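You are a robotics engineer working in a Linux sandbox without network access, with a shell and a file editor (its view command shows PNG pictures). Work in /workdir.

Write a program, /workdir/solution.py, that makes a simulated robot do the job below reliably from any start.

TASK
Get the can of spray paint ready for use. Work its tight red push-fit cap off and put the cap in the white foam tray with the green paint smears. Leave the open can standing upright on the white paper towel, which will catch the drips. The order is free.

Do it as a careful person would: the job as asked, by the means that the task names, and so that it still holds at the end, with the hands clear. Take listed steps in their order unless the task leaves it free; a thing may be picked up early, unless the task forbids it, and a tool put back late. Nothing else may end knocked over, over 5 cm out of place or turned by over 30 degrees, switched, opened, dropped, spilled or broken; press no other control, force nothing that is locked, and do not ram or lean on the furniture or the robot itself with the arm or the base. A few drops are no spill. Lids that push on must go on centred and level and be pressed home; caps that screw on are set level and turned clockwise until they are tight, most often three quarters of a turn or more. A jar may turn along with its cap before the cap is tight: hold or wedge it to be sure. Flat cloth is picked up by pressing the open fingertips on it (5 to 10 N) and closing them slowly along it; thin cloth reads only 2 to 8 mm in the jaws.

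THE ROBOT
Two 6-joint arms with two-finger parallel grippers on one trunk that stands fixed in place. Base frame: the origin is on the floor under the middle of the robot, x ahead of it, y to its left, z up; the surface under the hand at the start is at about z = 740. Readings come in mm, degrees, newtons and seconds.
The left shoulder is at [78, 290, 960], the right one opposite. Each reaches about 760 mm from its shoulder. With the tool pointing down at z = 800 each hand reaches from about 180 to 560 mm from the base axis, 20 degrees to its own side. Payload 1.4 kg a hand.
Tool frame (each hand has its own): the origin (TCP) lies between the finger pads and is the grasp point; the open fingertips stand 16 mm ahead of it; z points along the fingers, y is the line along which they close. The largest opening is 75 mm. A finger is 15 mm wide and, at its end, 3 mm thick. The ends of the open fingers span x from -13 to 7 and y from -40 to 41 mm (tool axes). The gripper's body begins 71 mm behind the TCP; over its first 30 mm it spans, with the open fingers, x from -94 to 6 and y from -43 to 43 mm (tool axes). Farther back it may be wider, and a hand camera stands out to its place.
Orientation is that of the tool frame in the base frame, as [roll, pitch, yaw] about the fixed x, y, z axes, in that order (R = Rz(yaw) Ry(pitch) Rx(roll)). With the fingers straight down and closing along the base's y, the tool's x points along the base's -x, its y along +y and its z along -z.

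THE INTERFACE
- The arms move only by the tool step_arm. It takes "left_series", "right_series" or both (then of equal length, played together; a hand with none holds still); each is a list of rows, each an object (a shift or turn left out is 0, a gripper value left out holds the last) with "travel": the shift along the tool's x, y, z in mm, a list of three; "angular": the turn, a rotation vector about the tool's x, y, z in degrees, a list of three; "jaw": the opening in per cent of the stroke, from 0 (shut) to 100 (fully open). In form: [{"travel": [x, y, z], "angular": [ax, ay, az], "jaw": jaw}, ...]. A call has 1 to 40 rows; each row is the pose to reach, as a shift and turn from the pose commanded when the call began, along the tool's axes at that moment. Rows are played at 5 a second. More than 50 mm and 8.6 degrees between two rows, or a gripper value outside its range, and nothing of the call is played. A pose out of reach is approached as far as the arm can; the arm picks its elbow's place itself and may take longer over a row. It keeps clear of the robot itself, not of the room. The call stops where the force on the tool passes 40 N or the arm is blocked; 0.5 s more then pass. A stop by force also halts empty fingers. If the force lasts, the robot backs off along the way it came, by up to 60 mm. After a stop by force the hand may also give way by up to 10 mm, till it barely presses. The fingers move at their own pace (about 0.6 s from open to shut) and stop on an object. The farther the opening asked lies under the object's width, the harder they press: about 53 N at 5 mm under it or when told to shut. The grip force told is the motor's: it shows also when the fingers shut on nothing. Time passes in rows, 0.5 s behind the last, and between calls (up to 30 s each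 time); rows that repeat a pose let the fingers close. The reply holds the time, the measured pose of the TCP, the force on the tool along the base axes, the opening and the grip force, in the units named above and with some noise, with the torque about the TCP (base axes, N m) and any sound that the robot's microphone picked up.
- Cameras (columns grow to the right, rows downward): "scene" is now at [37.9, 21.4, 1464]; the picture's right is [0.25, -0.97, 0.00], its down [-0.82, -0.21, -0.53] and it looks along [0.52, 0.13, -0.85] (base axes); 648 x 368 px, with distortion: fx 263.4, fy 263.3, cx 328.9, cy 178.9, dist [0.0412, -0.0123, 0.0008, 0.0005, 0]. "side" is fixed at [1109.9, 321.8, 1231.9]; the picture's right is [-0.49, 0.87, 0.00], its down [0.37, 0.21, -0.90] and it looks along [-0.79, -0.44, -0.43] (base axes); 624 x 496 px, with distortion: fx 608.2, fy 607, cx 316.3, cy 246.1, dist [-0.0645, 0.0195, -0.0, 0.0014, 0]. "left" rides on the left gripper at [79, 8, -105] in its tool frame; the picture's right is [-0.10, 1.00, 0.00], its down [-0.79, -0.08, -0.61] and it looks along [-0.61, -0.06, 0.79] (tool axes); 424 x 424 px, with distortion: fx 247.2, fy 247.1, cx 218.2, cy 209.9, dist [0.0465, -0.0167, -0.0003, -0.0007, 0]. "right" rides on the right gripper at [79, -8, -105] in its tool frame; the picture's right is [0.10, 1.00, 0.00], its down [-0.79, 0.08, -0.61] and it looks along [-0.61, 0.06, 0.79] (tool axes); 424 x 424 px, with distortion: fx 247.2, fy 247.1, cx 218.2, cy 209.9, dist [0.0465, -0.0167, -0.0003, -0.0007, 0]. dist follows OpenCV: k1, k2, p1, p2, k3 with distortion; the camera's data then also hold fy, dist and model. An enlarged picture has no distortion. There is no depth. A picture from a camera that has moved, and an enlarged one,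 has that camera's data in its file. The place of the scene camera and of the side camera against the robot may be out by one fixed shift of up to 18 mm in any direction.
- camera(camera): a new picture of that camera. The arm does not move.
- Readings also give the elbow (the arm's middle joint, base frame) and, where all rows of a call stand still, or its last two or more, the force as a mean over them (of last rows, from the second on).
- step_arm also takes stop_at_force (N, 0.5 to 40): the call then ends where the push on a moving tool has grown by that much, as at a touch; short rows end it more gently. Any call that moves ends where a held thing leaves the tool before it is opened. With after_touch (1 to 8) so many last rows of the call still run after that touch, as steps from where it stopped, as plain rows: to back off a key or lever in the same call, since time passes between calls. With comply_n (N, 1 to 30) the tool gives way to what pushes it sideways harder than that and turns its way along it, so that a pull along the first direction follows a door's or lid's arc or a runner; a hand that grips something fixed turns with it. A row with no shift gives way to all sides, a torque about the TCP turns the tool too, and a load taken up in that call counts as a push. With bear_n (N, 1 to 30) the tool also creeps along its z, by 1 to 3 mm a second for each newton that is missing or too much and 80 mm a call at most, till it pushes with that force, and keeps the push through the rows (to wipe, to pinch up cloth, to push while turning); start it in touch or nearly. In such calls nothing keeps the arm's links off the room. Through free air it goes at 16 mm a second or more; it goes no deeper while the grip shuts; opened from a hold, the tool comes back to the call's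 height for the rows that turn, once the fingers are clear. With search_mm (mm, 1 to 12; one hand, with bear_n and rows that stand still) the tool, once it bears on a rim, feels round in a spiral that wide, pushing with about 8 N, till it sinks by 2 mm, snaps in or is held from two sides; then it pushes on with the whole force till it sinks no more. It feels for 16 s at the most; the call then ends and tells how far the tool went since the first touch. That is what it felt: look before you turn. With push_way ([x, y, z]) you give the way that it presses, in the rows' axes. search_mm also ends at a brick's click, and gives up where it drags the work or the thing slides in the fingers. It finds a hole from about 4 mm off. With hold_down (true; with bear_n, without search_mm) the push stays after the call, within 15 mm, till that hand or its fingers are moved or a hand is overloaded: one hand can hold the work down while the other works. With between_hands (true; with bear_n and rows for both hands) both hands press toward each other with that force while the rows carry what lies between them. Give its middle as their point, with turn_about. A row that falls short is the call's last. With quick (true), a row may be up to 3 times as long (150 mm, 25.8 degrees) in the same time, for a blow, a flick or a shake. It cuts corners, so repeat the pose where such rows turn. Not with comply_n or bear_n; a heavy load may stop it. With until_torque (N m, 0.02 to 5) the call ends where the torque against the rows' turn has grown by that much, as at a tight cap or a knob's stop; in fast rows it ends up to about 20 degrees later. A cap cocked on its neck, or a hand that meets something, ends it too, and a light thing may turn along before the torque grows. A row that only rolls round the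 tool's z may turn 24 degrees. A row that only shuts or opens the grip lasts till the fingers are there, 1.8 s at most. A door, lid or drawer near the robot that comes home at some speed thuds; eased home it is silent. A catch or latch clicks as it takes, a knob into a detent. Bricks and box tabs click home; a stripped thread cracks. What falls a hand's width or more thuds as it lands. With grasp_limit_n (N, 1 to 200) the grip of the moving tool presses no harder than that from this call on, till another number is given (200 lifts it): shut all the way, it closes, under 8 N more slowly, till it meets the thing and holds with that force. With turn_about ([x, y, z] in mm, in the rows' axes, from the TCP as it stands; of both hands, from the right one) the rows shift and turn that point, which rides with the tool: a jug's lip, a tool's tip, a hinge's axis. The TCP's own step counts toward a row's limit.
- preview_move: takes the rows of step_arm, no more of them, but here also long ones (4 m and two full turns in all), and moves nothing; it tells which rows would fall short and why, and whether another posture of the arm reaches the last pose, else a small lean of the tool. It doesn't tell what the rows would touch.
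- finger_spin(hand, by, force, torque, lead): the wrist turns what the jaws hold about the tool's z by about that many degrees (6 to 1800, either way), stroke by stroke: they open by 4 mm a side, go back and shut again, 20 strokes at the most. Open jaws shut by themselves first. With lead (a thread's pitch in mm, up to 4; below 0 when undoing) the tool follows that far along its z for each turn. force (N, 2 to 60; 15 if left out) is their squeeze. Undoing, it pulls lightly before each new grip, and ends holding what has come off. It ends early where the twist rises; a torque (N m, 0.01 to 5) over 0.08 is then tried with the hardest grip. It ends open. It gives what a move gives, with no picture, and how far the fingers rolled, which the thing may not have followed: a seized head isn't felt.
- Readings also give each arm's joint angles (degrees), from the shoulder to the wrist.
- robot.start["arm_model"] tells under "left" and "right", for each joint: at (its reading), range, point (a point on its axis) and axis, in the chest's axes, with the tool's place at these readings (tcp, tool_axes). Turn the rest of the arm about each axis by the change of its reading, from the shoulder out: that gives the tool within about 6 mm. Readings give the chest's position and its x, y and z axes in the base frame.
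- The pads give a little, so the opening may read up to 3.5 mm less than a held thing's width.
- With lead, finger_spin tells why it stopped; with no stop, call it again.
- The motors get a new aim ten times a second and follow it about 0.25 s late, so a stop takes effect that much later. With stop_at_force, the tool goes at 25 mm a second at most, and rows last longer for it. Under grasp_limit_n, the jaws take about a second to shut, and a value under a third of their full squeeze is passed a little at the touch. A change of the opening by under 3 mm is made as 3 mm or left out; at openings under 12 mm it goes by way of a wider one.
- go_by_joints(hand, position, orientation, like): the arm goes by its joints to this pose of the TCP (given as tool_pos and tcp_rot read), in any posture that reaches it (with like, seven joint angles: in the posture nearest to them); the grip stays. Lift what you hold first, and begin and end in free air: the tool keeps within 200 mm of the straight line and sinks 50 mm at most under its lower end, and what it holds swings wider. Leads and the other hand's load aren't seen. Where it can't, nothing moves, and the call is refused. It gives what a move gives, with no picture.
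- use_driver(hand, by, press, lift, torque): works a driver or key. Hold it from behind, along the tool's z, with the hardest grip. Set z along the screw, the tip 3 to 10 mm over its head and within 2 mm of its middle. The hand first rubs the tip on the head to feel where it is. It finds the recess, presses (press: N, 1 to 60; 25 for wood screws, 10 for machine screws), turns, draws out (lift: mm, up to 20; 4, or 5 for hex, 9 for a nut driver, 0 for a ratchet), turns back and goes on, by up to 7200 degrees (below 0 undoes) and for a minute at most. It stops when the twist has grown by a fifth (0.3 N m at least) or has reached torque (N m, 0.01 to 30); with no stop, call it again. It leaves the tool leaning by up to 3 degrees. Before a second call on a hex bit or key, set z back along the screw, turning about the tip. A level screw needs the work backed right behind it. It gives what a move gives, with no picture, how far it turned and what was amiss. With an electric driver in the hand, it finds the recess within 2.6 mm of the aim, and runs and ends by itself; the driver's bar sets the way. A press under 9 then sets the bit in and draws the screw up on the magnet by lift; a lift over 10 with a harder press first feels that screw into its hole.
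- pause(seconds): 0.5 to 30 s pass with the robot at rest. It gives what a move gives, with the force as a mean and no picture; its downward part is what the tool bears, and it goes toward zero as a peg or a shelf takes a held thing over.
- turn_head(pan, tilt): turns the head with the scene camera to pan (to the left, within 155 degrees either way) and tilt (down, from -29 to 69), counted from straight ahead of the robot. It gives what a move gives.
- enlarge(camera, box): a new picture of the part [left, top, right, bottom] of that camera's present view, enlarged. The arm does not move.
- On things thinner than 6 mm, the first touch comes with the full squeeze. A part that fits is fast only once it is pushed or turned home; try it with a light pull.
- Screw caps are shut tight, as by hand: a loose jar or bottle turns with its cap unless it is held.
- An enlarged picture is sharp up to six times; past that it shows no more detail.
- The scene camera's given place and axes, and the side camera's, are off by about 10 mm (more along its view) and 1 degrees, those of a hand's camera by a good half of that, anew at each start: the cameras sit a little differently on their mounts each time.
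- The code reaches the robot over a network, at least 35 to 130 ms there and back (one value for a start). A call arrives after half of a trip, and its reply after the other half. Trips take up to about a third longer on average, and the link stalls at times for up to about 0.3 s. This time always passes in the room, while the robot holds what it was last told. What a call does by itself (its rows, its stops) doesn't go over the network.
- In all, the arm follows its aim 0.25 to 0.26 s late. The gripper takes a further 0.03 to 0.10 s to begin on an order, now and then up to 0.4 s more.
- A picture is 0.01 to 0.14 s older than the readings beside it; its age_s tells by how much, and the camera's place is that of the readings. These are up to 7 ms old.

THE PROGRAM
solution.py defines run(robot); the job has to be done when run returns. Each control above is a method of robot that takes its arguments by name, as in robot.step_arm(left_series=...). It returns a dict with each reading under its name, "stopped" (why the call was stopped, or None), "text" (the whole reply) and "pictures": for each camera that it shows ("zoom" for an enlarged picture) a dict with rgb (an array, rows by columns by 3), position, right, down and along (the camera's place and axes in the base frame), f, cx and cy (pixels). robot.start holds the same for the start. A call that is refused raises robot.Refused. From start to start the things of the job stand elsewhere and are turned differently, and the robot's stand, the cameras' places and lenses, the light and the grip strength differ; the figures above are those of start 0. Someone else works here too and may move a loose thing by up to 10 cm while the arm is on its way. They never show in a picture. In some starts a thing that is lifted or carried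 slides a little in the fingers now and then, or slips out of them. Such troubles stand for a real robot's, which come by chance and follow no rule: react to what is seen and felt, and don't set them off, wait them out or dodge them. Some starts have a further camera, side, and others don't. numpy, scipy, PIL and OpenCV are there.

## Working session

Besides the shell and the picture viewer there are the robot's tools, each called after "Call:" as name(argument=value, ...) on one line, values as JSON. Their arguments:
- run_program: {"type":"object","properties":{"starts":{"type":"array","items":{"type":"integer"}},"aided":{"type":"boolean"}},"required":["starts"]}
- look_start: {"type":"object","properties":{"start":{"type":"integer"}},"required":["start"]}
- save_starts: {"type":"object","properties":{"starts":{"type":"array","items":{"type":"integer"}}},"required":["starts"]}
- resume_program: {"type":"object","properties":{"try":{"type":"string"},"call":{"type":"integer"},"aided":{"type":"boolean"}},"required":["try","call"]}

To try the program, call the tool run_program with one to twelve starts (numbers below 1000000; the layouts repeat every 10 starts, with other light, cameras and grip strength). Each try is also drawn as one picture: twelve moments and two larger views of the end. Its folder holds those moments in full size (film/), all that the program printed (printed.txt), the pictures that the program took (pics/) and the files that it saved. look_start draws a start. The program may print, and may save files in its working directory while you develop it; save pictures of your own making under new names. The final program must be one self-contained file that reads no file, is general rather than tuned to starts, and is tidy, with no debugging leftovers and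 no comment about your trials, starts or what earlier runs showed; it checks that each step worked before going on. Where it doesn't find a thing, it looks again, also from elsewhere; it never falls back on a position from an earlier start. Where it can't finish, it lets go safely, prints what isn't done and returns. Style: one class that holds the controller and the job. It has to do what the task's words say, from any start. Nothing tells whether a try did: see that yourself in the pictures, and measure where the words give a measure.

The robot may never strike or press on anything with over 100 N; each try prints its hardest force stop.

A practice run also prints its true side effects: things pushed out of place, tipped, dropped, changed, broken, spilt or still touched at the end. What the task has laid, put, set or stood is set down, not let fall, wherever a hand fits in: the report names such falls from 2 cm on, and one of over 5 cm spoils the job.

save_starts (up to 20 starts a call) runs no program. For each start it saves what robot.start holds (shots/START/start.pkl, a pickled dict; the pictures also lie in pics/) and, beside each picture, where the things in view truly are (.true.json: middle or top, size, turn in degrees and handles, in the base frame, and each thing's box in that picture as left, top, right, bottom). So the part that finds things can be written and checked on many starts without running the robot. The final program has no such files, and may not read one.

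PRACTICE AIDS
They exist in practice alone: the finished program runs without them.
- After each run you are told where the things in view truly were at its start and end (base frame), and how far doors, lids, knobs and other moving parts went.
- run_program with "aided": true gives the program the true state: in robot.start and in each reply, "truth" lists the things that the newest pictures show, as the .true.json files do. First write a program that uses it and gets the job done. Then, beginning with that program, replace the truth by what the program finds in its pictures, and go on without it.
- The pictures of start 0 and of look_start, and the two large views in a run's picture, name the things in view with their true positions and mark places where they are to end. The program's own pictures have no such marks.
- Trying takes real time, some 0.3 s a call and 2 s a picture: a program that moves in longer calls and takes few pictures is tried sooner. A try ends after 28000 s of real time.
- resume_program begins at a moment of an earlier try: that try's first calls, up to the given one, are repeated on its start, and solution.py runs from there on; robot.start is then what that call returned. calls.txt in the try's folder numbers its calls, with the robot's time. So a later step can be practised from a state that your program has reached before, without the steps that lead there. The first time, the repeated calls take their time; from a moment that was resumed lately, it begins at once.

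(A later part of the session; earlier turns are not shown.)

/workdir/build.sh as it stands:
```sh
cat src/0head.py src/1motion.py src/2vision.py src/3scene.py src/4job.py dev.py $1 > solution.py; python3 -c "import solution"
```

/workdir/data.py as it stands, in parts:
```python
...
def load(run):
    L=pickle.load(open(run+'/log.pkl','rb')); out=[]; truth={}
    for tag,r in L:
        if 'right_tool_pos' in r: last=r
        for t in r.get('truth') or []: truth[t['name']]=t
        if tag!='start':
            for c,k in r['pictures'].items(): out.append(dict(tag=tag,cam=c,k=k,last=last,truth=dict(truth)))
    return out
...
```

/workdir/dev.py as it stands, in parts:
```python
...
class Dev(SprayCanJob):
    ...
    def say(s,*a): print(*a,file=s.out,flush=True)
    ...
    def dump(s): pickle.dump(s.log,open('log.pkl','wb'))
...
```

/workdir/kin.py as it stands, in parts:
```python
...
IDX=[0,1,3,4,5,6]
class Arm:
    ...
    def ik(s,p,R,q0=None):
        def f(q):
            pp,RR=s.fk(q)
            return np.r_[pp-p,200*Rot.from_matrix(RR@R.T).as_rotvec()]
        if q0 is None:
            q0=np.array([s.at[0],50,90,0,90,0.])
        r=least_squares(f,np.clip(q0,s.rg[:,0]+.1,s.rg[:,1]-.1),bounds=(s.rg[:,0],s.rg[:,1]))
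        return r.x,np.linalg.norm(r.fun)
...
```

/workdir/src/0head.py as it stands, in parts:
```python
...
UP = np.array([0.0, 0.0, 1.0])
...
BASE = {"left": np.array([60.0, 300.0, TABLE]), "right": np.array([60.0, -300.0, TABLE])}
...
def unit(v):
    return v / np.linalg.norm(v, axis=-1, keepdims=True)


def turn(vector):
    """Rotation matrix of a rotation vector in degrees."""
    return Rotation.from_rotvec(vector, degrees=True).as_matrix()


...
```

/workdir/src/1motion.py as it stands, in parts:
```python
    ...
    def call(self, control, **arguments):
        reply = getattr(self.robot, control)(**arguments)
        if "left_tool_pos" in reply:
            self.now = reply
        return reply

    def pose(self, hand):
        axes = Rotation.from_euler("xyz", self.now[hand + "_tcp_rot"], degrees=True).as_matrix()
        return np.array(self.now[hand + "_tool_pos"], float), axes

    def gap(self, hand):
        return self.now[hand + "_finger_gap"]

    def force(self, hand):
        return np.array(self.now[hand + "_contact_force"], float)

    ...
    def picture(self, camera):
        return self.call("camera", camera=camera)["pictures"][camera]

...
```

```bash
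cd /workdir && for s in 26 29 23; do echo == $s; grep -h "REL\|SETBACK\|heard\|stopped\|blocked\|carry t" runs/024_start$s/dev.txt | cut -c1-250 | sed 's/   REL/REL/; s/  */ /g' | head -34; done
```

```text
== 26
REL right capped t None hand [437.6 125.7 854.3] thing [434. 119. 830.] tilt 0 dz 24.3 gap 64.6
21 move_can/carry/carry t 31.4 | R [445.8 134.5 923. ] [ 144. 83. -167.] F[ 0. -0. 2.] g62.3/54 
REL right capped t None hand [445.8 134.5 923. ] thing [433. 121. 830.] tilt 1 dz 93.0 gap 62.3
23 move_can/carry/carry t 34.3 | R [458.8 87.3 920.3] [ 146. 82. -169.] F[1. 1. 4.] g62.3/54 
REL right capped t None hand [458.8 87.3 920.3] thing [443. 75. 830.] tilt 1 dz 90.3 gap 62.3
25 move_can/carry/carry t 37.2 | R [481.3 41.3 918.5] [ 146. 82. -174.] F[-4. -1. 9.] g62.3/54 
REL right capped t None hand [481.3 41.3 918.5] thing [463. 31. 831.] tilt 2 dz 87.5 gap 62.3
30 move_can/set_down/set_down t 42.5 | R [478.3 36.4 919.7] [ 153. 80. -167.] F[-0. 0. 2.] g62.3/54 stopped in row 3 (right hand): the arm was blocked; the commanded pose is now the measured one
 # SETBACK the right hand was stopped: stopped in row 3 (right hand): the arm was blocked; the commanded pose is now the measured one
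REL right capped t None hand [478.3 34.5 917.6] thing [461. 25. 831.] tilt 2 dz 86.6 gap 62.3
65 uncap t 101.3 | L [446.7 16.9 923.3] [-178. 42. 91.] F[-8. 2. -2.] g65.0/54 | R [446.1 29. 847.8] [ 162. 79. -108.] F[-4. -2. 3.] g64.3/54 heard:pop
REL left cap t None hand [448.6 17.5 967.6] thing [448. 16. 966.] tilt 1 dz 1.6 gap 55.6
68 uncap/carry/carry t 109.1 | L [498.1 65.4 889. ] [-178. 50. 157.] F[ 0. 0. -1.] g55.6/51 stopped in row 24 (left hand): the force on the tool passed its limit at 40 N (the readings are from after the stop); the commanded pose is now the measu
 # SETBACK the left hand was stopped: stopped in row 24 (left hand): the force on the tool passed its limit at 40 N (the readings are from after the stop); the commanded pose is now the measured one
REL right open t None hand [449.7 26.2 848.1] thing [451. 17. 830.] tilt 0 dz 18.1 gap 64.3
70 put_can/carry/carry t 113.1 | R [453.5 29.1 915.3] [ 155. 82. -132.] F[-1. -1. -0.] g12.2/54 stopped in row 15 (right hand): the held thing left the tool; the commanded pose is now the measured one
 # SETBACK the open has left the right hand
REL left cap t None hand [489.6 71.2 899.8] thing [492. 75. 900.] tilt 2 dz -0.2 gap 55.4
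== 29
REL right capped t None hand [675.5 80.4 836.5] thing [664. 79. 830.] tilt 0 dz 6.5 gap 65.0
20 move_can/carry/carry t 29.8 | R [678.3 82.1 869.1] [-171. 79. -140.] F[ 2. 2. -1.] g65.0/57 
REL right capped t None hand [678.3 82.1 869.1] thing [666. 80. 860.] tilt 0 dz 9.1 gap 65.0
22 move_can/carry/carry t 32.6 | R [619.7 63.8 879.4] [-172. 78. -140.] F[ 0. 0. -2.] g65.0/57 
REL right capped t None hand [619.7 63.8 879.4] thing [609. 61. 872.] tilt 0 dz 7.4 gap 65.0
24 move_can/carry/carry t 35.5 | R [558.8 49.7 875.3] [-173. 78. -139.] F[ 2. 1. -0.] g64.4/53 
REL right capped t None hand [558.8 49.7 875.3] thing [544. 45. 864.] tilt 1 dz 11.3 gap 64.4
26 move_can/carry/carry t 38.4 | R [501. 34.4 874.9] [-173. 78. -137.] F[ 0. -0. -1.] g64.4/53 
REL right capped t None hand [501. 34.4 874.9] thing [487. 30. 865.] tilt 1 dz 9.9 gap 64.4
REL right capped t None hand [505.1 37.3 843.1] thing [489. 33. 831.] tilt 3 dz 12.1 gap 64.1
64 uncap t 100.5 | L [495.6 27. 935.9] [176. 45. 87.] F[-12. 3. -4.] g64.7/58 | R [503.3 43. 833.2] [179. 75. -92.] F[-4. -2. 3.] g65.0/57 heard:pop
REL left cap t None hand [496.8 27.6 980.4] thing [497. 32. 967.] tilt 1 dz 13.4 gap 64.7
67 uncap/carry/carry t 108.0 | L [562.3 75. 897.4] [177. 56. 155.] F[2. 1. 1.] g64.4/54 stopped in row 26 (left hand): the force on the tool passed its limit at 40 N (the readings are from after the stop); the commanded pose is now the measured on
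 # SETBACK the left hand was stopped: stopped in row 26 (left hand): the force on the tool passed its limit at 40 N (the readings are from after the stop); the commanded pose is now the measured one
REL right open t None hand [516.4 33. 833.4] thing [509. 26. 830.] tilt 0 dz 3.4 gap 65.0
69 put_can/carry/carry t 113.6 | R [509.3 31.5 857.9] [-170. 74. -134.] F[-2. -0. -1.] g65.0/57 
REL right open t None hand [509.3 31.5 857.9] thing [497. 31. 855.] tilt 1 dz 2.9 gap 65.0
REL right open t None hand [509.3 31.5 857.9] thing [497. 31. 855.] tilt 1 dz 2.9 gap 65.0
73 put_can/carry/carry t 117.3 | R [569.9 1.7 877.4] [-172. 77. -144.] F[-3. -1. -1.] g65.0/58 
REL right open t None hand [569.9 1.7 877.4] thing [558. 2. 875.] tilt 3 dz 2.4 gap 65.0
75 put_can/carry/carry t 120.2 | R [622.7 -31.3 869.3] [-176. 75. -152.] F[-0. 1. -2.] g65.0/56 
REL right open t None hand [622.7 -31.3 869.3] thing [611. -31. 867.] tilt 2 dz 2.3 gap 65.0
77 put_can/carry/carry t 123.0 | R [679.9 -60.4 863.3] [-176. 74. -156.] F[-2. -2. -2.] g65.0/57 
REL right open t None hand [679.9 -60.4 863.3] thing [668. -61. 860.] tilt 1 dz 3.3 gap 65.0
79 put_can/carry/carry t 125.9 | R [740.3 -91.9 865.3] [-175. 74. -158.] F[-6. -2. -3.] g65.0/57 
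REL right open t None hand [740.3 -91.9 865.3] thing [729. -92. 862.] tilt 1 dz 3.3 gap 65.0
REL right open t None hand [744.4 -89.1 834.1] thing [734. -91. 832.] tilt 3 dz 2.1 gap 65.0
REL left cap t None hand [562.8 73.2 903.3] thing [567. 82. 884.] tilt 9 dz 19.3 gap 64.4
94 put_cap/carry/carry t 146.2 | L [518.3 26. 825.4] [177. 44. 148.] F[-1. 1. 3.] g64.4/55 
REL left cap t None hand [518.3 26. 825.4] thing [521. 37. 808.] tilt 5 dz 17.4 gap 64.4
96 put_cap/carry/carry t 148.3 | L [483.2 -21.7 819.7] [177. 44. 141.] F[-1. 1. 1.] g64.1/53 
REL left cap t None hand [483.2 -21.7 819.7] thing [488. -7. 801.] tilt 7 dz 18.7 gap 64.1
98 put_cap/carry/carry t 150.1 | L [444.2 -71.4 821.9] [177. 45. 135.] F[-2. 1. -1.] g64.1/54 
REL left cap t None hand [444.2 -71.4 821.9] thing [451. -55. 802.] tilt 7 dz 19.9 gap 64.1
== 23
REL right capped t None hand [495.4 242.2 872.2] thing [501. 233. 830.] tilt 0 dz 42.2 gap 64.8
21 move_can/carry/carry t 32.2 | R [493.7 239.2 875.7] [-164. 76. -115.] F[-0. 1. -1.] g64.8/53 stopped in row 15 (right hand): the arm was blocked; the commanded pose is now the measured one
 # SETBACK the right hand was stopped: stopped in row 15 (right hand): the arm was blocked; the commanded pose is now the measured one
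REL right capped t None hand [497. 245.4 873.1] thing [504. 236. 830.] tilt 1 dz 43.1 gap 64.8
REL right capped t None hand [500.4 245.8 873.1] thing [506. 237. 830.] tilt 0 dz 43.1 gap 64.8
46 move_can/carry/carry t 73.7 | R [505.2 250.3 911.1] [-152. 82. -103.] F[-0. 1. -2.] g64.8/53 
REL right capped t None hand [505.2 250.3 911.1] thing [511. 243. 865.] tilt 1 dz 46.1 gap 64.8
48 move_can/carry/carry t 76.6 | R [493.1 191.3 913.4] [-157. 81. -111.] F[-0. 1. -2.] g64.8/53 
REL right capped t None hand [493.1 191.3 913.4] thing [497. 183. 869.] tilt 0 dz 44.4 gap 64.8
50 move_can/carry/carry t 79.5 | R [487.3 133.7 911.5] [-158. 81. -115.] F[-2. -0. -1.] g64.8/52 
REL right capped t None hand [487.3 133.7 911.5] thing [491. 126. 869.] tilt 1 dz 42.5 gap 64.8
REL right capped t None hand [490.5 135.4 872.7] thing [496. 128. 831.] tilt 2 dz 41.7 gap 64.8
88 uncap t 140.1 | L [497. 126.5 922.9] [-178. 38. 91.] F[-5. 1. -2.] g64.8/53 | R [489.5 140.7 857.6] [-143. 77. -54.] F[-2. -1. 2.] g64.9/53 heard:pop
REL left cap t None hand [497.6 127.2 965.2] thing [498. 131. 969.] tilt 1 dz -3.8 gap 64.8
91 uncap/carry/carry t 148.1 | L [564. 170.8 875.7] [-173. 50. 171.] F[ 1. 1. -0.] g64.3/51 stopped in row 28 (left hand): the force on the tool passed its limit at 40 N (the readings are from after the stop); the commanded pose is now the measu
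 # SETBACK the left hand was stopped: stopped in row 28 (left hand): the force on the tool passed its limit at 40 N (the readings are from after the stop); the commanded pose is now the measured one
REL right open t None hand [498.7 134.9 858.5] thing [508. 126. 830.] tilt 0 dz 28.5 gap 64.9
93 put_can/carry/carry t 154.1 | R [489.5 126.6 863.6] [-166. 74. -123.] F[-1. 0. -1.] g64.9/53 stopped in row 24 (right hand): the arm was blocked; the commanded pose is now the measured one
 # SETBACK the right hand was stopped: stopped in row 24 (right hand): the arm was blocked; the commanded pose is now the measured one
REL left cap t None hand [530.9 181. 865.7] thing [526. 188. 868.] tilt 33 dz -2.3 gap 64.3
98 park/set_down/set_down/set_jaw/set_jaw/set_jaw t 160.2 | L [533.2 184.6 866.1] [-178. 40. 168.] F[-1. 3. 4.] g74.8/0 heard:thud
REL right open t None hand [502. 138. 860.] thing [511. 128. 830.] tilt 1 dz 30.0 gap 64.9
```

```bash
cd /workdir && cat > e11.py <<'E'

PEEK=False
class Exp(Dev):
    def rel(s,hand):
        r=s.now
        s.picture(hand)
        t=s.truth['spray can']; p=s.pose(hand)[0]
        s.say('   REL t',r['t'],'aim',s.up,'rise %.1f'%(p[2]-s.z0),'pitch %.1f'%np.degrees(-np.arcsin(s.pose(hand)[1][2,2])),'can',np.array(t['centre']),'tilt',t.get('tilt'),'dz %.1f'%(p[2]-t['centre'][2]),'gap',s.gap(hand),r[hand+'_gripper_force'],s.force(hand),(r['stopped'] or '')[20:70])
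    def carry(s,hand,place,clear):
        s.z0=s.pose(hand)[0][2]; s.up=0
        A=s.pose(hand)[1]
        s.rel(hand)
        for k in range(26):
            d=10 if (s.pose(hand)[0][2]-s.z0<28 and s.up<110) else 0
            s.up+=d
            s.call('step_arm',**{hand+'_series':[{'travel':(A.T@(UP*d)).tolist()}]})
            s.rel(hand)
            if s.now['stopped']: break
        raise KeyboardInterrupt
def run(robot):
    J=Exp(robot)
    try: J.run()
    except KeyboardInterrupt: pass
    finally: J.dump()
E
sh build.sh e11.py
```

```text
(no output)
```

Call:
run_program(starts=[26,29], aided=true)

```text
start 26: the program ran to its end; ended at 52 s after 72 calls; force stops 0; side effects: spray can is still touched; spray can/cap is still touched; picture: runs/025_start26/film.png
truly, at the start (base frame, mm): spray can middle [434.0, 119.0, 830.0], turned -129.0 degrees; white foam tray middle [307.0, -102.0, 751.0], turned -100.0 degrees; stained paper towel middle [659.0, -88.0, 742.0], its own corners [[685.0, 14.0, 741.0], [554.0, -101.0, 741.0], [633.0, -191.0, 741.0], [764.0, -75.0, 741.0]], 100% lying open; black spare pickup middle [423.0, -330.0, 749.0], turned -159.0 degrees; mint spare pickup middle [440.0, -242.0, 749.0], turned -141.0 degrees; cream spare pickup middle [514.0, -239.0, 749.0], turned -118.0 degrees; coil tester middle [560.0, -376.0, 758.0], turned -135.0 degrees; lid middle [434.0, 119.0, 913.0], turned -129.0 degrees; tester power button middle [552.0, -421.0, 776.0], slid to -0.0 (shut 0.0, open 2.0); temperature dial middle [450.0, -492.0, 777.0], turned to 135.0 degrees (shut 0.0, open 270.0); soldering iron lead middle [302.0, -465.0, 748.0]; soldering station power button middle [417.0, -534.0, 804.0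], slid to -0.0 (shut 0.0, open 2.0); 9 V cell middle [608.0, -424.0, 773.0], turned -135.0 degrees; soldering station middle [484.0, -554.0, 789.0], turned -135.0 degrees; rinsing glass middle [693.0, -438.0, 786.0], turned -135.0 degrees; soldering iron middle [354.0, -651.0, 778.0], turned -135.0 degrees
truly, at the end (base frame, mm): spray can middle [415.0, 98.0, 852.0], turned -129.0 degrees; white foam tray middle [307.0, -102.0, 751.0], turned -100.0 degrees; stained paper towel middle [659.0, -88.0, 742.0], its own corners [[685.0, 14.0, 741.0], [554.0, -101.0, 741.0], [633.0, -191.0, 741.0], [764.0, -75.0, 741.0]], 100% lying open; lid middle [422.0, 105.0, 935.0], turned -129.0 degrees; small fluted tube cap middle [760.0, 48.0, 763.0], turned 35.0 degrees; large ribbed tube cap middle [753.0, 0.0, 759.0], turned 35.0 degrees; mint spare pickup middle [440.0, -242.0, 749.0], turned -141.0 degrees; cream spare pickup middle [514.0, -239.0, 749.0], turned -118.0 degrees; turquoise paint tube middle [771.0, 28.0, 747.0], turned -131.0 degrees; light copper paint tube middle [797.0, -3.0, 771.0], turned 35.0 degrees; small smooth tube cap middle [804.0, 89.0, 755.0], turned 44.0 degrees; mars black paint tube middle [796.0, 54.0, 757.0], turned -140.0 degrees; leaf green paint tube middle [808.0, -77.0, 751.0], turned 35.0 degrees; sap green paint tube middle [840.0, 52.0, 748.0], turned 44.0 degrees; small fluted tube cap middle [832.0, -32.0, 754.0], turned 36.0 degrees
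truly, parts that move: tester power button slides from 0 (shut) to 2 (open) mm: -0 at the start, -0 to -0 on the way, -0 at the end; temperature dial turns from 0 (shut) to 270 (open) degrees: 135 at the start, 135 to 135 on the way, 135 at the end; soldering station power button slides from 0 (shut) to 2 (open) mm: -0 at the start, -0 to -0 on the way, -0 at the end

start 29: the program ran to its end; ended at 49 s after 71 calls; force stops 0; side effects: spray can is still touched; spray can/cap is still touched; picture: runs/025_start29/film.png
truly, at the start (base frame, mm): spray can middle [664.0, 80.0, 830.0], turned 83.0 degrees; white foam tray middle [367.0, -161.0, 751.0], turned 38.0 degrees; stained paper towel middle [729.0, -88.0, 742.0], its own corners [[756.0, 14.0, 741.0], [625.0, -101.0, 741.0], [704.0, -191.0, 741.0], [835.0, -75.0, 741.0]], 100% lying open; mint spare pickup middle [511.0, -242.0, 749.0], turned -141.0 degrees; black spare pickup middle [494.0, -330.0, 749.0], turned -159.0 degrees
truly, at the end (base frame, mm): spray can middle [641.0, 63.0, 831.0], turned 83.0 degrees; white foam tray middle [367.0, -161.0, 751.0], turned 38.0 degrees; stained paper towel middle [729.0, -88.0, 742.0], its own corners [[756.0, 14.0, 741.0], [625.0, -101.0, 741.0], [704.0, -191.0, 741.0], [835.0, -75.0, 741.0]], 100% lying open; lid middle [644.0, 65.0, 915.0], turned 83.0 degrees; small fluted tube cap middle [830.0, 48.0, 763.0], turned 35.0 degrees; large ribbed tube cap middle [824.0, 0.0, 759.0], turned 35.0 degrees; turquoise paint tube middle [842.0, 28.0, 747.0], turned -131.0 degrees; light copper paint tube middle [867.0, -3.0, 771.0], turned 35.0 degrees; mars black paint tube middle [867.0, 54.0, 757.0], turned -140.0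 degrees; small smooth tube cap middle [875.0, 89.0, 755.0], turned 44.0 degrees; leaf green paint tube middle [878.0, -77.0, 751.0], turned 35.0 degrees; sap green paint tube middle [911.0, 52.0, 748.0], turned 44.0 degrees; small fluted tube cap middle [903.0, -32.0, 754.0], turned 36.0 degrees; big black-capped titanium white paint tube middle [936.0, -18.0, 765.0], turned -141.0 degrees; pine green paint tube middle [937.0, -78.0, 748.0], turned 36.0 degrees; green guitar body middle [938.0, 233.0, 763.0], turned -135.0 degrees
truly, parts that move: soldering station power button slides from 0 (shut) to 2 (open) mm: -0 at the start, -0 to -0 on the way, -0 at the end; temperature dial turns from 0 (shut) to 270 (open) degrees: 135 at the start, 135 to 135 on the way, 135 at the end; tester power button slides from 0 (shut) to 2 (open) mm: -0 at the start, -0 to -0 on the way, -0 at the end
```

```bash
cd /workdir && for s in 26 29; do echo == $s; grep -h "REL" runs/025_start$s/dev.txt | cut -c7-250 | sed 's/  */ /g' | head -34; done
```

```text
== 26
 t 28.4 aim 0 rise 0.0 pitch 11.9 can [434. 119. 830.] tilt 0 dz 24.4 gap 64.6 53.7 [-1.1 -2.1 1.1] 
 t 29.2 aim 10 rise 0.8 pitch 12.2 can [434. 118. 830.] tilt 0 dz 25.2 gap 64.6 53.9 [ 1.7 2.8 -4.7] 
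 t 30.1 aim 20 rise 1.8 pitch 13.9 can [431. 116. 831.] tilt 2 dz 25.2 gap 64.6 53.7 [ 0.9 -0.3 -3.2] 
 t 31.0 aim 30 rise 17.3 pitch 13.6 can [427. 111. 830.] tilt 0 dz 41.7 gap 63.5 48.5 [0.7 2.1 0.4] 
 t 32.4 aim 40 rise 18.0 pitch 14.8 can [425. 109. 830.] tilt 1 dz 42.4 gap 63.5 53.7 [1.5 1.2 0.6] 
 t 33.2 aim 50 rise 18.7 pitch 16.5 can [422. 105. 831.] tilt 3 dz 42.1 gap 63.5 53.8 [ 1.5 2.3 -1.3] 
 t 34.2 aim 60 rise 19.7 pitch 18.2 can [418. 101. 832.] tilt 5 dz 42.1 gap 63.5 53.7 [-0.4 0.5 -1.7] 
 t 35.1 aim 70 rise 20.2 pitch 20.0 can [415. 97. 833.] tilt 7 dz 41.6 gap 63.5 54.0 [ 1.5 1.5 -3. ] 
 t 36.0 aim 80 rise 27.2 pitch 20.6 can [413. 96. 840.] tilt 7 dz 41.6 gap 63.5 53.7 [-0.5 -1.8 -7.4] 
 t 36.8 aim 90 rise 37.5 pitch 20.5 can [415. 97. 850.] tilt 7 dz 41.9 gap 63.5 53.7 [ 1.6 -0.6 -7.7] 
 t 37.7 aim 90 rise 37.5 pitch 20.5 can [415. 97. 850.] tilt 7 dz 41.9 gap 63.5 53.7 [-0.2 -0.4 -7. ] 
 t 38.6 aim 90 rise 37.6 pitch 20.5 can [415. 97. 850.] tilt 7 dz 42.0 gap 63.5 53.9 [-0.2 -0.3 -6.5] 
 t 39.5 aim 90 rise 37.7 pitch 20.5 can [415. 97. 851.] tilt 7 dz 41.1 gap 63.5 54.5 [ 1. -0.5 -8. ] 
 t 40.3 aim 90 rise 37.8 pitch 20.4 can [415. 97. 851.] tilt 7 dz 41.2 gap 63.5 53.6 [ 0.1 -0.2 -6.4] 
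 t 41.2 aim 90 rise 37.9 pitch 20.4 can [415. 97. 851.] tilt 7 dz 41.3 gap 63.5 53.8 [-0.4 -0.5 -6.6] 
 t 42.1 aim 90 rise 38.1 pitch 20.4 can [415. 97. 851.] tilt 7 dz 41.5 gap 63.5 54.2 [ 0.4 -0.1 -6.8] 
 t 42.9 aim 90 rise 38.2 pitch 20.4 can [415. 97. 851.] tilt 7 dz 41.6 gap 63.5 53.4 [-1. -0.1 -6.6] 
 t 43.8 aim 90 rise 38.3 pitch 20.4 can [415. 97. 851.] tilt 7 dz 41.7 gap 63.5 53.5 [ 0.4 -0.7 -6.7] 
 t 44.6 aim 90 rise 38.4 pitch 20.4 can [415. 98. 851.] tilt 7 dz 41.8 gap 63.5 53.3 [ 0.3 0.5 -6.5] 
 t 45.5 aim 90 rise 38.5 pitch 20.4 can [415. 98. 851.] tilt 7 dz 41.9 gap 63.5 53.5 [ 0.2 0.3 -6.1] 
 t 46.4 aim 90 rise 38.7 pitch 20.3 can [415. 98. 851.] tilt 7 dz 42.1 gap 63.5 53.7 [-0.1 -0.2 -6.7] 
 t 47.2 aim 90 rise 38.8 pitch 20.3 can [415. 98. 852.] tilt 7 dz 41.2 gap 63.5 53.1 [-0.4 -0.5 -6.5] 
 t 48.1 aim 90 rise 38.9 pitch 20.3 can [415. 98. 852.] tilt 7 dz 41.3 gap 63.5 53.5 [ 0.4 -1.4 -6.1] 
 t 49.0 aim 90 rise 39.0 pitch 20.3 can [415. 98. 852.] tilt 7 dz 41.4 gap 63.5 53.7 [ 0.6 0. -6.1] 
 t 49.9 aim 90 rise 39.1 pitch 20.3 can [415. 98. 852.] tilt 7 dz 41.5 gap 63.5 53.4 [ 0.7 0. -6.8] 
 t 50.7 aim 90 rise 39.2 pitch 20.3 can [415. 98. 852.] tilt 7 dz 41.6 gap 63.5 53.8 [ 0.2 0.6 -6.4] 
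 t 51.6 aim 90 rise 39.1 pitch 20.3 can [415. 98. 852.] tilt 7 dz 41.5 gap 63.5 53.7 [ 1. -0.8 -6.3] 
== 29
 t 26.7 aim 0 rise 0.0 pitch 12.3 can [665. 79. 830.] tilt 0 dz 6.1 gap 65.0 57.6 [-4. -2.2 1.5] 
 t 27.5 aim 10 rise 0.2 pitch 12.3 can [665. 79. 830.] tilt 0 dz 6.3 gap 65.0 56.3 [-5.6 -2.7 0.3] 
 t 28.4 aim 20 rise 1.5 pitch 12.8 can [664. 78. 830.] tilt 1 dz 7.6 gap 65.0 56.5 [ 3.1 1.6 -3.3] 
 t 29.2 aim 30 rise 2.4 pitch 14.3 can [662. 77. 831.] tilt 2 dz 7.5 gap 65.0 56.9 [ 8.1 4.5 -4.8] 
 t 30.1 aim 40 rise 3.8 pitch 15.6 can [659. 75. 832.] tilt 4 dz 7.9 gap 65.0 57.0 [ 7.3 4.1 -6.9] 
 t 30.9 aim 50 rise 4.9 pitch 16.9 can [657. 74. 832.] tilt 5 dz 9.0 gap 65.0 56.1 [12.1 8.1 -7.3] 
 t 31.8 aim 60 rise 5.6 pitch 18.4 can [654. 72. 833.] tilt 6 dz 8.7 gap 65.0 56.7 [ 6. 3.8 -5.8] 
 t 32.6 aim 70 rise 6.2 pitch 19.8 can [651. 70. 833.] tilt 8 dz 9.3 gap 65.0 56.8 [-2.5 -1.2 -5.5] 
 t 33.5 aim 80 rise 44.3 pitch 16.6 can [641. 64. 831.] tilt 3 dz 49.4 gap 62.7 43.7 [0.4 0.3 0.4] 
 t 34.3 aim 80 rise 44.3 pitch 16.6 can [641. 64. 831.] tilt 3 dz 49.4 gap 62.4 56.2 [4.1 2.5 0.2] 
 t 35.1 aim 80 rise 44.0 pitch 16.6 can [641. 64. 831.] tilt 3 dz 49.1 gap 62.4 56.9 [2.8 2.6 0. ] 
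 t 36.0 aim 80 rise 44.0 pitch 16.6 can [641. 64. 831.] tilt 3 dz 49.1 gap 62.4 56.8 [ 2.2 2.4 -0.4] 
 t 36.8 aim 80 rise 44.0 pitch 16.6 can [641. 64. 831.] tilt 3 dz 49.1 gap 62.4 56.3 [2.6 2. 0.2] 
 t 37.7 aim 80 rise 44.0 pitch 16.6 can [641. 64. 831.] tilt 3 dz 49.1 gap 62.4 56.6 [ 2.1 1.5 -0.3] 
 t 38.5 aim 80 rise 44.0 pitch 16.6 can [641. 64. 831.] tilt 3 dz 49.1 gap 62.4 56.7 [2.5 1.7 0.5] 
 t 39.4 aim 80 rise 44.0 pitch 16.6 can [641. 64. 831.] tilt 3 dz 49.1 gap 62.4 56.6 [3.5 1.8 0.5] 
 t 40.2 aim 80 rise 44.0 pitch 16.6 can [641. 64. 831.] tilt 3 dz 49.1 gap 62.4 56.9 [2.5 2.1 0.2] 
 t 41.1 aim 80 rise 44.0 pitch 16.6 can [641. 64. 831.] tilt 3 dz 49.1 gap 62.4 56.7 [2.5 1.5 0.3] 
 t 41.9 aim 80 rise 44.0 pitch 16.6 can [641. 64. 831.] tilt 3 dz 49.1 gap 62.4 57.3 [2.7 0.9 0.1] 
 t 42.9 aim 80 rise 44.0 pitch 16.6 can [641. 64. 831.] tilt 3 dz 49.1 gap 62.4 57.1 [ 2.4 1.3 -0.4] 
 t 43.7 aim 80 rise 44.0 pitch 16.6 can [641. 64. 831.] tilt 3 dz 49.1 gap 62.4 56.7 [0.8 0.7 0.4] 
 t 44.6 aim 80 rise 44.0 pitch 16.6 can [641. 64. 831.] tilt 2 dz 49.1 gap 62.4 57.0 [ 2. 2.3 -0.7] 
 t 45.4 aim 80 rise 44.0 pitch 16.6 can [641. 64. 831.] tilt 2 dz 49.1 gap 62.4 56.9 [1.6 1. 0.8] 
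 t 46.2 aim 80 rise 44.0 pitch 16.6 can [641. 64. 831.] tilt 2 dz 49.1 gap 62.4 57.1 [ 2.8 1.1 -0.4] 
 t 47.1 aim 80 rise 43.9 pitch 16.7 can [641. 63. 831.] tilt 2 dz 49.0 gap 62.4 57.0 [2.8 0.8 0.8] 
 t 47.9 aim 80 rise 43.9 pitch 16.7 can [641. 63. 831.] tilt 2 dz 49.0 gap 62.4 57.1 [2.1 1.9 0.7] 
 t 48.9 aim 80 rise 43.9 pitch 16.7 can [641. 63. 831.] tilt 2 dz 49.0 gap 62.4 57.3 [ 1.7 2.1 -0.6] 
```

```bash
cd /workdir && python3 - <<'E'
import glob,re,itertools
for run in sorted(glob.glob('runs/02[0-3]_start*'))+sorted(glob.glob('runs/01[6-9]_start*')):
    seq={}
    try: f=open(run+'/dev.txt')
    except: continue
    out=[]
    cur={'L':[], 'R':[]}
    for l in f:
        for h,g,F in re.findall(r'\| ([LR]) [^|]*? g([\d.]+)/(\d+)',l):
            if float(g)<72: 
                if not cur[h] or cur[h][-1]!=g: cur[h].append(g)
            elif cur[h]: out.append(h+':'+'>'.join(cur[h])); cur[h]=[]
    print(run[5:],' '.join(out))
E
```

```text
020_start16 
021_start10 R:65.0 R:65.0 L:64.4
021_start13 R:64.7 R:65.0 L:65.0
021_start15 R:65.0 R:65.0 L:64.7
021_start18 R:65.1>64.7 R:64.7 L:64.4
021_start19 R:65.0 R:64.6 L:65.0>64.8
021_start21 R:65.1 R:64.8 L:64.0 R:0.0 R:0.0
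022_start0 
023_start22 R:65.0>64.8 R:65.0 L:63.8>63.6
023_start23 R:64.8 R:64.8 R:64.8 R:64.8
023_start24 R:65.0 R:64.8 L:64.8
023_start25 R:64.3 R:65.2>65.0 L:64.4>64.3>63.9
023_start26 R:64.4>62.3
023_start27 R:64.6 R:64.9>65.1 L:64.4
023_start28 R:65.0 R:64.7 L:64.0
023_start29 R:65.2>64.7>64.4 R:65.0>65.2>65.0 L:65.0>64.7 R:64.7>64.4
023_start30 R:65.1>64.8 R:65.1 L:64.4
023_start31 R:65.0 R:64.3>64.4>64.3 L:64.3
016_start13 
017_start13 
018_start14 
019_start16 
```

```bash
cd /workdir && cat replay.py kin.py; head -c 1500 runs/024_start26/calls.txt; python3 -c "
import pickle
L=pickle.load(open('/workdir/runs/024_start26/log.pkl','rb'))
print(L[0][1]['arm_model']['right'])"
```

```text
import pickle,sys,os,numpy as np
from scipy.spatial.transform import Rotation as Rot
sys.path.insert(0,'/workdir'); import solution as S; from kin import Arm,IDX
run=os.path.abspath(sys.argv[1]); L=pickle.load(open(run+'/log.pkl','rb'))
os.makedirs('/tmp/rp',exist_ok=True); os.chdir('/tmp/rp')
class End(BaseException): pass
def pose(r,h): return np.array(r[h+'_tool_pos']),Rot.from_euler('xyz',r[h+'_tcp_rot'],degrees=True).as_matrix()
class Fake:
    def __init__(s): s.start=L[0][1]; s.i=s.j=0; s.aim={h:pose(s.start,h) for h in('left','right')}
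    def __getattr__(s,n):
        def f(**a):
            s.i+=1
            if s.i>=min(len(L),int(sys.argv[2])): raise End
            tag,r=L[s.i]
            for h in s.aim:
                if h+'_series' in a:
                    rows=a[h+'_series']; row=rows[-1]; p,R=s.aim[h]
                    m,M=pose(r,h)
                    if r['stopped']:
                        import re; k=int(re.search(r'row (\d+)',r['stopped'])[1]); row=rows[k-1]
                    s.aim[h]=p+R@np.array(row.get('travel',[0,0,0])),R@Rot.from_rotvec(row.get('angular',[0,0,0]),degrees=True).as_matrix()
                    A=Arm(s.start,h); q=np.array(r[h+'_joint angles'])[IDX]; q0=np.array(L[s.j][1][h+'_joint angles'])[IDX]; qa=A.ik(*s.aim[h],q)[0]; qm=A.ik(m,M,q)[0]
                    print(s.i,(qa-qm).round(1),'dq',(q-q0).round(1),tag[-10:],h[0],len(rows),m,'aim-m',(s.aim[h][0]-m).round(1),Rot.from_matrix(M.T@s.aim[h][1]).as_rotvec(degrees=True).round(1),'BLOCK' if r['stopped'] else '')
                    if r['stopped']: s.aim[h]=m,M
            if 'left_tool_pos' in r: s.j=s.i
            return r
        return f
try: S.run(Fake())
except End: pass
import numpy as np, pickle
from scipy.spatial.transform import Rotation as Rot
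from scipy.optimize import least_squares
IDX=[0,1,3,4,5,6]
class Arm:
    def __init__(s,st,side):
        m=st['arm_model'][side]
        s.at=np.array(m['at'])[IDX]; s.ax=np.array(m['axis'])[IDX]; s.ax/=np.linalg.norm(s.ax,axis=1)[:,None]
        s.pt=np.array(m['point'])[IDX]+[0,0,960]; s.rg=np.array(m['range'])[IDX]
        s.tcp=np.array(m['tcp'])+[0,0,960]; s.R=Rot.from_matrix(np.array(m['tool_axes']).T).as_matrix()
    def fk(s,q,pts=False):
        R=np.eye(3); t=np.zeros(3); P=[]
        for i in range(6):
            P.append(R@s.pt[i]+t)
            Ri=Rot.from_rotvec(s.ax[i]*np.radians(q[i]-s.at[i])).as_matrix()
            t=R@(s.pt[i]-Ri@s.pt[i])+t; R=R@Ri
        if pts: return R@s.tcp+t,R@s.R,P
        return R@s.tcp+t,R@s.R
    def ik(s,p,R,q0=None):
        def f(q):
            pp,RR=s.fk(q)
            return np.r_[pp-p,200*Rot.from_matrix(RR@R.T).as_rotvec()]
        if q0 is None:
            q0=np.array([s.at[0],50,90,0,90,0.])
        r=least_squares(f,np.clip(q0,s.rg[:,0]+.1,s.rg[:,1]-.1),bounds=(s.rg[:,0],s.rg[:,1]))
        return r.x,np.linalg.norm(r.fun)
def toolR(az,pitch,roll=0):
    a,p=np.radians([az,pitch])
    z=np.array([np.cos(a)*np.cos(p),np.sin(a)*np.cos(p),-np.sin(p)])
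    y=np.array([-np.sin(a),np.cos(a),0]); x=np.cross(y,z)
    return np.c_[x,y,z]@Rot.from_euler('z',roll,degrees=True).as_matrix()
1 2.4 s step_arm
2 2.5 s camera
3 4.1 s step_arm
4 6.1 s step_arm
5 6.2 s camera
6 7.4 s turn_head
7 7.5 s camera
8 7.6 s enlarge
9 15.2 s step_arm
10 15.3 s camera
11 18.0 s step_arm
12 18.1 s camera
13 20.4 s step_arm
14 20.5 s camera
15 22.8 s step_arm
16 22.9 s camera
17 25.0 s step_arm
18 26.6 s step_arm
19 28.0 s step_arm
20 28.1 s camera
21 31.4 s step_arm
22 31.5 s camera
23 34.3 s step_arm
24 34.4 s camera
25 37.2 s step_arm
26 37.3 s camera
27 38.5 s step_arm
28 39.6 s step_arm
29 40.8 s step_arm
30 42.5 s step_arm
31 43.8 s step_arm
32 45.0 s step_arm
33 46.2 s step_arm
34 47.3 s step_arm
35 47.4 s camera
36 48.8 s step_arm
37 51.2 s step_arm
38 52.6 s step_arm
39 56.8 s step_arm
40 57.9 s turn_head
41 57.9 s camera
42 58.0 s enlarge
43 66.9 s step_arm
44 67.0 s camera
45 70.2 s step_arm
46 70.3 s camera
47 72.8 s step_arm
48 72.9 s camera
49 75.0 s step_arm
50 75.1 s camera
51 77.5 s step_arm
52 79.2 s step_arm
53 80.7 s step_arm
54 86.1 s step_arm
55 86.2 s camera
56 88.7 s step_arm
57 88.7 s camera
58 91.1 s step_arm
59 91.2 s camera
60 93.3 s step_arm
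61 93.4 s camera
62 95.8 s step_arm
63 97.3 s step_arm
64 98.7 s step_arm
65 101.3 s step_arm
66 103.6 s step_arm
67 103.7 s camera
68 109.1 s step_arm
69 109.1 s camera
70 113.1 s step_arm
71 114.7 s step_arm
72 115.9 s step_arm
73 117.1 s step_arm
74 117.1 s camera
75 118.5 s step_arm
76 120.9 s step_arm
77 122.3 s step_arm
78 125.5 s step_arm
79 127.1 s step_arm
80 129.5 s step_arm
81 130.7 s step_arm
82 136.0 {'at': [0.24, 26.82, 0.0, 93.29, 59.97, 90.33, -0.18], 'range': [[-148.0, 173.0], [-88.0, 118.0], [0.0, 0.0], [2.0, 175.0], [-88.0, 88.0], [2.0, 178.0], [-118.0, 118.0]], 'point': [[60.0, -300.0, -40.9], [80.0, -299.9, 0.0], [80.0, -299.9, 0.0], [199.1, -299.4, 235.6], [441.1, -298.4, 164.6], [480.5, -298.2, 90.6], [441.0, -298.6, 55.3]], 'axis': [[0.0, 0.0, 1.0], [-0.0042, 1.0, 0.0], [0.0, 0.0, 0.0], [-0.0042, 1.0, 0.0], [-0.0042, 1.0, 0.0], [-1.0, -0.0042, 0.0014], [-0.0014, -0.0059, -1.0]], 'slides': [False, False, False, False, False, False, False], 'tcp': [396.8, -299.7, -75.6], 'tool_axes': [[-1.0, -0.0073, 0.0014], [-0.0073, 1.0, -0.0058], [-0.0014, -0.0059, -1.0]]}
```

```bash
cd /workdir && cat kin.py > e12.py && cat >> e12.py <<'E'

PEEK=False
class Exp(Dev):
    def to(s,hand,p,R,tag):
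        P,A=s.A
        s.call('step_arm',**{hand+'_series':[{'travel':(A.T@(p-P)).tolist(),'angular':Rotation.from_matrix(A.T@R).as_rotvec(degrees=True).tolist()}]})
        s.A=p,R; m,M=s.pose(hand); q=np.array(s.now[hand+'_joint angles'])[IDX]
        dq=s.arm.ik(p,R,q)[0]-s.arm.ik(m,M,q)[0]
        s.say('   REL',tag,'rise %.1f'%(m[2]-s.z0),'lag',p-m,'%.0f'%np.linalg.norm(p-m),'rot',Rotation.from_matrix(M.T@R).as_rotvec(degrees=True),'dq',dq,s.force(hand),'BLOCK' if s.now['stopped'] else '')
        if s.now['stopped']: s.A=m,M
        return s.now['stopped']
    def carry(s,hand,place,clear):
        s.arm=Arm(s.robot.start,hand); s.A=p0,R0=s.pose(hand); s.z0=p0[2]
        out=unit((p0-BASE[hand])*[1,1,0]); side=np.cross(out,UP)
        for k in range(1,30):
            if s.to(hand,p0-5*k*UP,turn(-0.0*k*side)@R0,'down'): break
        p0,R0=s.A
        for k in range(1,30):
            if s.to(hand,p0+5*k*UP+min(k,12)*1.2*out,turn(min(k,12)*.75*side)@R0,'up') or s.pose(hand)[0][2]>s.z0+30: break
        p0,R0=s.A
        for k in range(1,14):
            if s.to(hand,p0-5*k*UP,R0,'back'): break
        raise KeyboardInterrupt
def run(robot):
    J=Exp(robot)
    try: J.run()
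    except KeyboardInterrupt: pass
    finally: J.dump()
E
sh build.sh e12.py
```

```text
(no output)
```

Call:
run_program(starts=[16,23], aided=true)

```text
start 16: the program ran to its end; ended at 75 s after 71 calls; force stops 1, the hardest at 40 N; side effects: spray can is still touched; picture: runs/026_start16/film.png
truly, at the start (base frame, mm): spray can middle [434.0, 119.0, 830.0], turned -129.0 degrees; white foam tray middle [307.0, -102.0, 751.0], turned -100.0 degrees; stained paper towel middle [659.0, -88.0, 742.0], its own corners [[685.0, 14.0, 741.0], [554.0, -101.0, 741.0], [633.0, -191.0, 741.0], [764.0, -75.0, 741.0]], 100% lying open; black spare pickup middle [423.0, -330.0, 749.0], turned -159.0 degrees; mint spare pickup middle [440.0, -242.0, 749.0], turned -141.0 degrees; lid middle [434.0, 119.0, 913.0], turned -129.0 degrees; cream spare pickup middle [514.0, -239.0, 749.0], turned -118.0 degrees; coil tester middle [560.0, -376.0, 758.0], turned -135.0 degrees; temperature dial middle [450.0, -492.0, 777.0], turned to 135.0 degrees (shut 0.0, open 270.0); soldering iron lead middle [302.0, -465.0, 748.0]; soldering station power button middle [417.0, -534.0, 804.0], slid to -0.0 (shut 0.0, open 2.0); soldering station middle [484.0, -554.0, 789.0], turned -135.0 degrees; rinsing glass middle [693.0, -438.0, 786.0], turned -135.0 degrees; tablet middle [798.0, -220.0, 780.0], turned -154.0 degrees; potentiometer in its wooden jig middle [198.0, -651.0, 755.0], turned -149.0 degrees; folded tablet cover middle [797.0, -221.0, 764.0], turned -154.0 degrees
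truly, at the end (base frame, mm): spray can middle [459.0, 147.0, 836.0], turned -126.0 degrees; white foam tray middle [307.0, -102.0, 751.0], turned -100.0 degrees; stained paper towel middle [659.0, -88.0, 742.0], its own corners [[685.0, 14.0, 741.0], [554.0, -101.0, 741.0], [633.0, -191.0, 741.0], [764.0, -75.0, 741.0]], 100% lying open; lid middle [456.0, 144.0, 919.0], turned -126.0 degrees; small fluted tube cap middle [760.0, 48.0, 763.0], turned 35.0 degrees; large ribbed tube cap middle [753.0, 0.0, 759.0], turned 35.0 degrees; turquoise paint tube middle [771.0, 28.0, 747.0], turned -131.0 degrees; small smooth tube cap middle [804.0, 89.0, 755.0], turned 44.0 degrees; mars black paint tube middle [796.0, 54.0, 757.0], turned -140.0 degrees; light copper paint tube middle [797.0, -3.0, 771.0], turned 35.0 degrees; sap green paint tube middle [840.0, 52.0, 748.0], turned 44.0 degrees; leaf green paint tube middle [808.0, -77.0, 751.0], turned 35.0 degrees; cream spare pickup middle [514.0, -239.0, 749.0], turned -118.0 degrees; mint spare pickup middle [440.0, -242.0, 749.0], turned -141.0 degrees; green guitar body middle [867.0, 233.0, 763.0], turned -135.0 degrees; small fluted tube cap middle [832.0, -32.0, 754.0], turned 36.0 degrees
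truly, parts that move: temperature dial turns from 0 (shut) to 270 (open) degrees: 135 at the start, 135 to 135 on the way, 135 at the end; soldering station power button slides from 0 (shut) to 2 (open) mm: -0 at the start, -0 to -0 on the way, -0 at the end; tester power button slides from 0 (shut) to 2 (open) mm: -0 at the start, -0 to -0 on the way, -0 at the end

start 23: the program ran to its end; ended at 69 s after 68 calls; force stops 0; side effects: spray can is still touched; picture: runs/026_start23/film.png
truly, at the start (base frame, mm): spray can middle [501.0, 233.0, 830.0], turned 48.0 degrees; white foam tray middle [330.0, -3.0, 751.0], turned -122.0 degrees; stained paper towel middle [659.0, -17.0, 742.0], its own corners [[685.0, 85.0, 741.0], [554.0, -31.0, 741.0], [633.0, -120.0, 741.0], [764.0, -5.0, 741.0]], 100% lying open; black spare pickup middle [423.0, -259.0, 749.0], turned -159.0 degrees; temperature dial middle [450.0, -421.0, 777.0], turned to 135.0 degrees (shut 0.0, open 270.0); soldering station power button middle [417.0, -463.0, 804.0], slid to -0.0 (shut 0.0, open 2.0); mint spare pickup middle [440.0, -171.0, 749.0], turned -141.0 degrees; soldering iron lead middle [302.0, -395.0, 748.0]; tester power button middle [552.0, -350.0, 776.0], slid to -0.0 (shut 0.0, open 2.0); coil tester middle [560.0, -305.0, 758.0], turned -135.0 degrees; cream spare pickup middle [514.0, -168.0, 749.0], turned -118.0 degrees; soldering station middle [484.0, -484.0, 789.0], turned -135.0 degrees; 9 V cell middle [608.0, -354.0, 773.0], turned -135.0 degrees; lid middle [501.0, 233.0, 913.0], turned 48.0 degrees; soldering iron middle [354.0, -581.0, 778.0], turned -135.0 degrees; soldering iron stand middle [359.0, -585.0, 768.0], turned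 -135.0 degrees
truly, at the end (base frame, mm): spray can middle [536.0, 275.0, 838.0], turned 48.0 degrees; white foam tray middle [330.0, -3.0, 751.0], turned -122.0 degrees; stained paper towel middle [659.0, -17.0, 742.0], its own corners [[685.0, 85.0, 741.0], [554.0, -31.0, 741.0], [633.0, -120.0, 741.0], [764.0, -5.0, 741.0]], 100% lying open; lid middle [531.0, 269.0, 921.0], turned 48.0 degrees; small fluted tube cap middle [760.0, 119.0, 763.0], turned 35.0 degrees; small smooth tube cap middle [804.0, 160.0, 755.0], turned 44.0 degrees; large ribbed tube cap middle [753.0, 71.0, 759.0], turned 35.0 degrees; mars black paint tube middle [796.0, 125.0, 757.0], turned -140.0 degrees; turquoise paint tube middle [771.0, 99.0, 747.0], turned -131.0 degrees; light copper paint tube middle [797.0, 67.0, 771.0], turned 35.0 degrees; green guitar body middle [867.0, 304.0, 763.0], turned -135.0 degrees; sap green paint tube middle [840.0, 123.0, 748.0], turned 44.0 degrees; leaf green paint tube middle [808.0, -7.0, 751.0], turned 35.0 degrees; big black-capped titanium white paint tube middle [865.0, 52.0, 765.0], turned -141.0 degrees; pine green paint tube middle [866.0, -8.0, 748.0], turned 36.0 degrees
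truly, parts that move: temperature dial turns from 0 (shut) to 270 (open) degrees: 135 at the start, 135 to 135 on the way, 135 at the end; soldering station power button slides from 0 (shut) to 2 (open) mm: -0 at the start, -0 to -0 on the way, -0 at the end; tester power button slides from 0 (shut) to 2 (open) mm: -0 at the start, -0 to -0 on the way, -0 at the end
```

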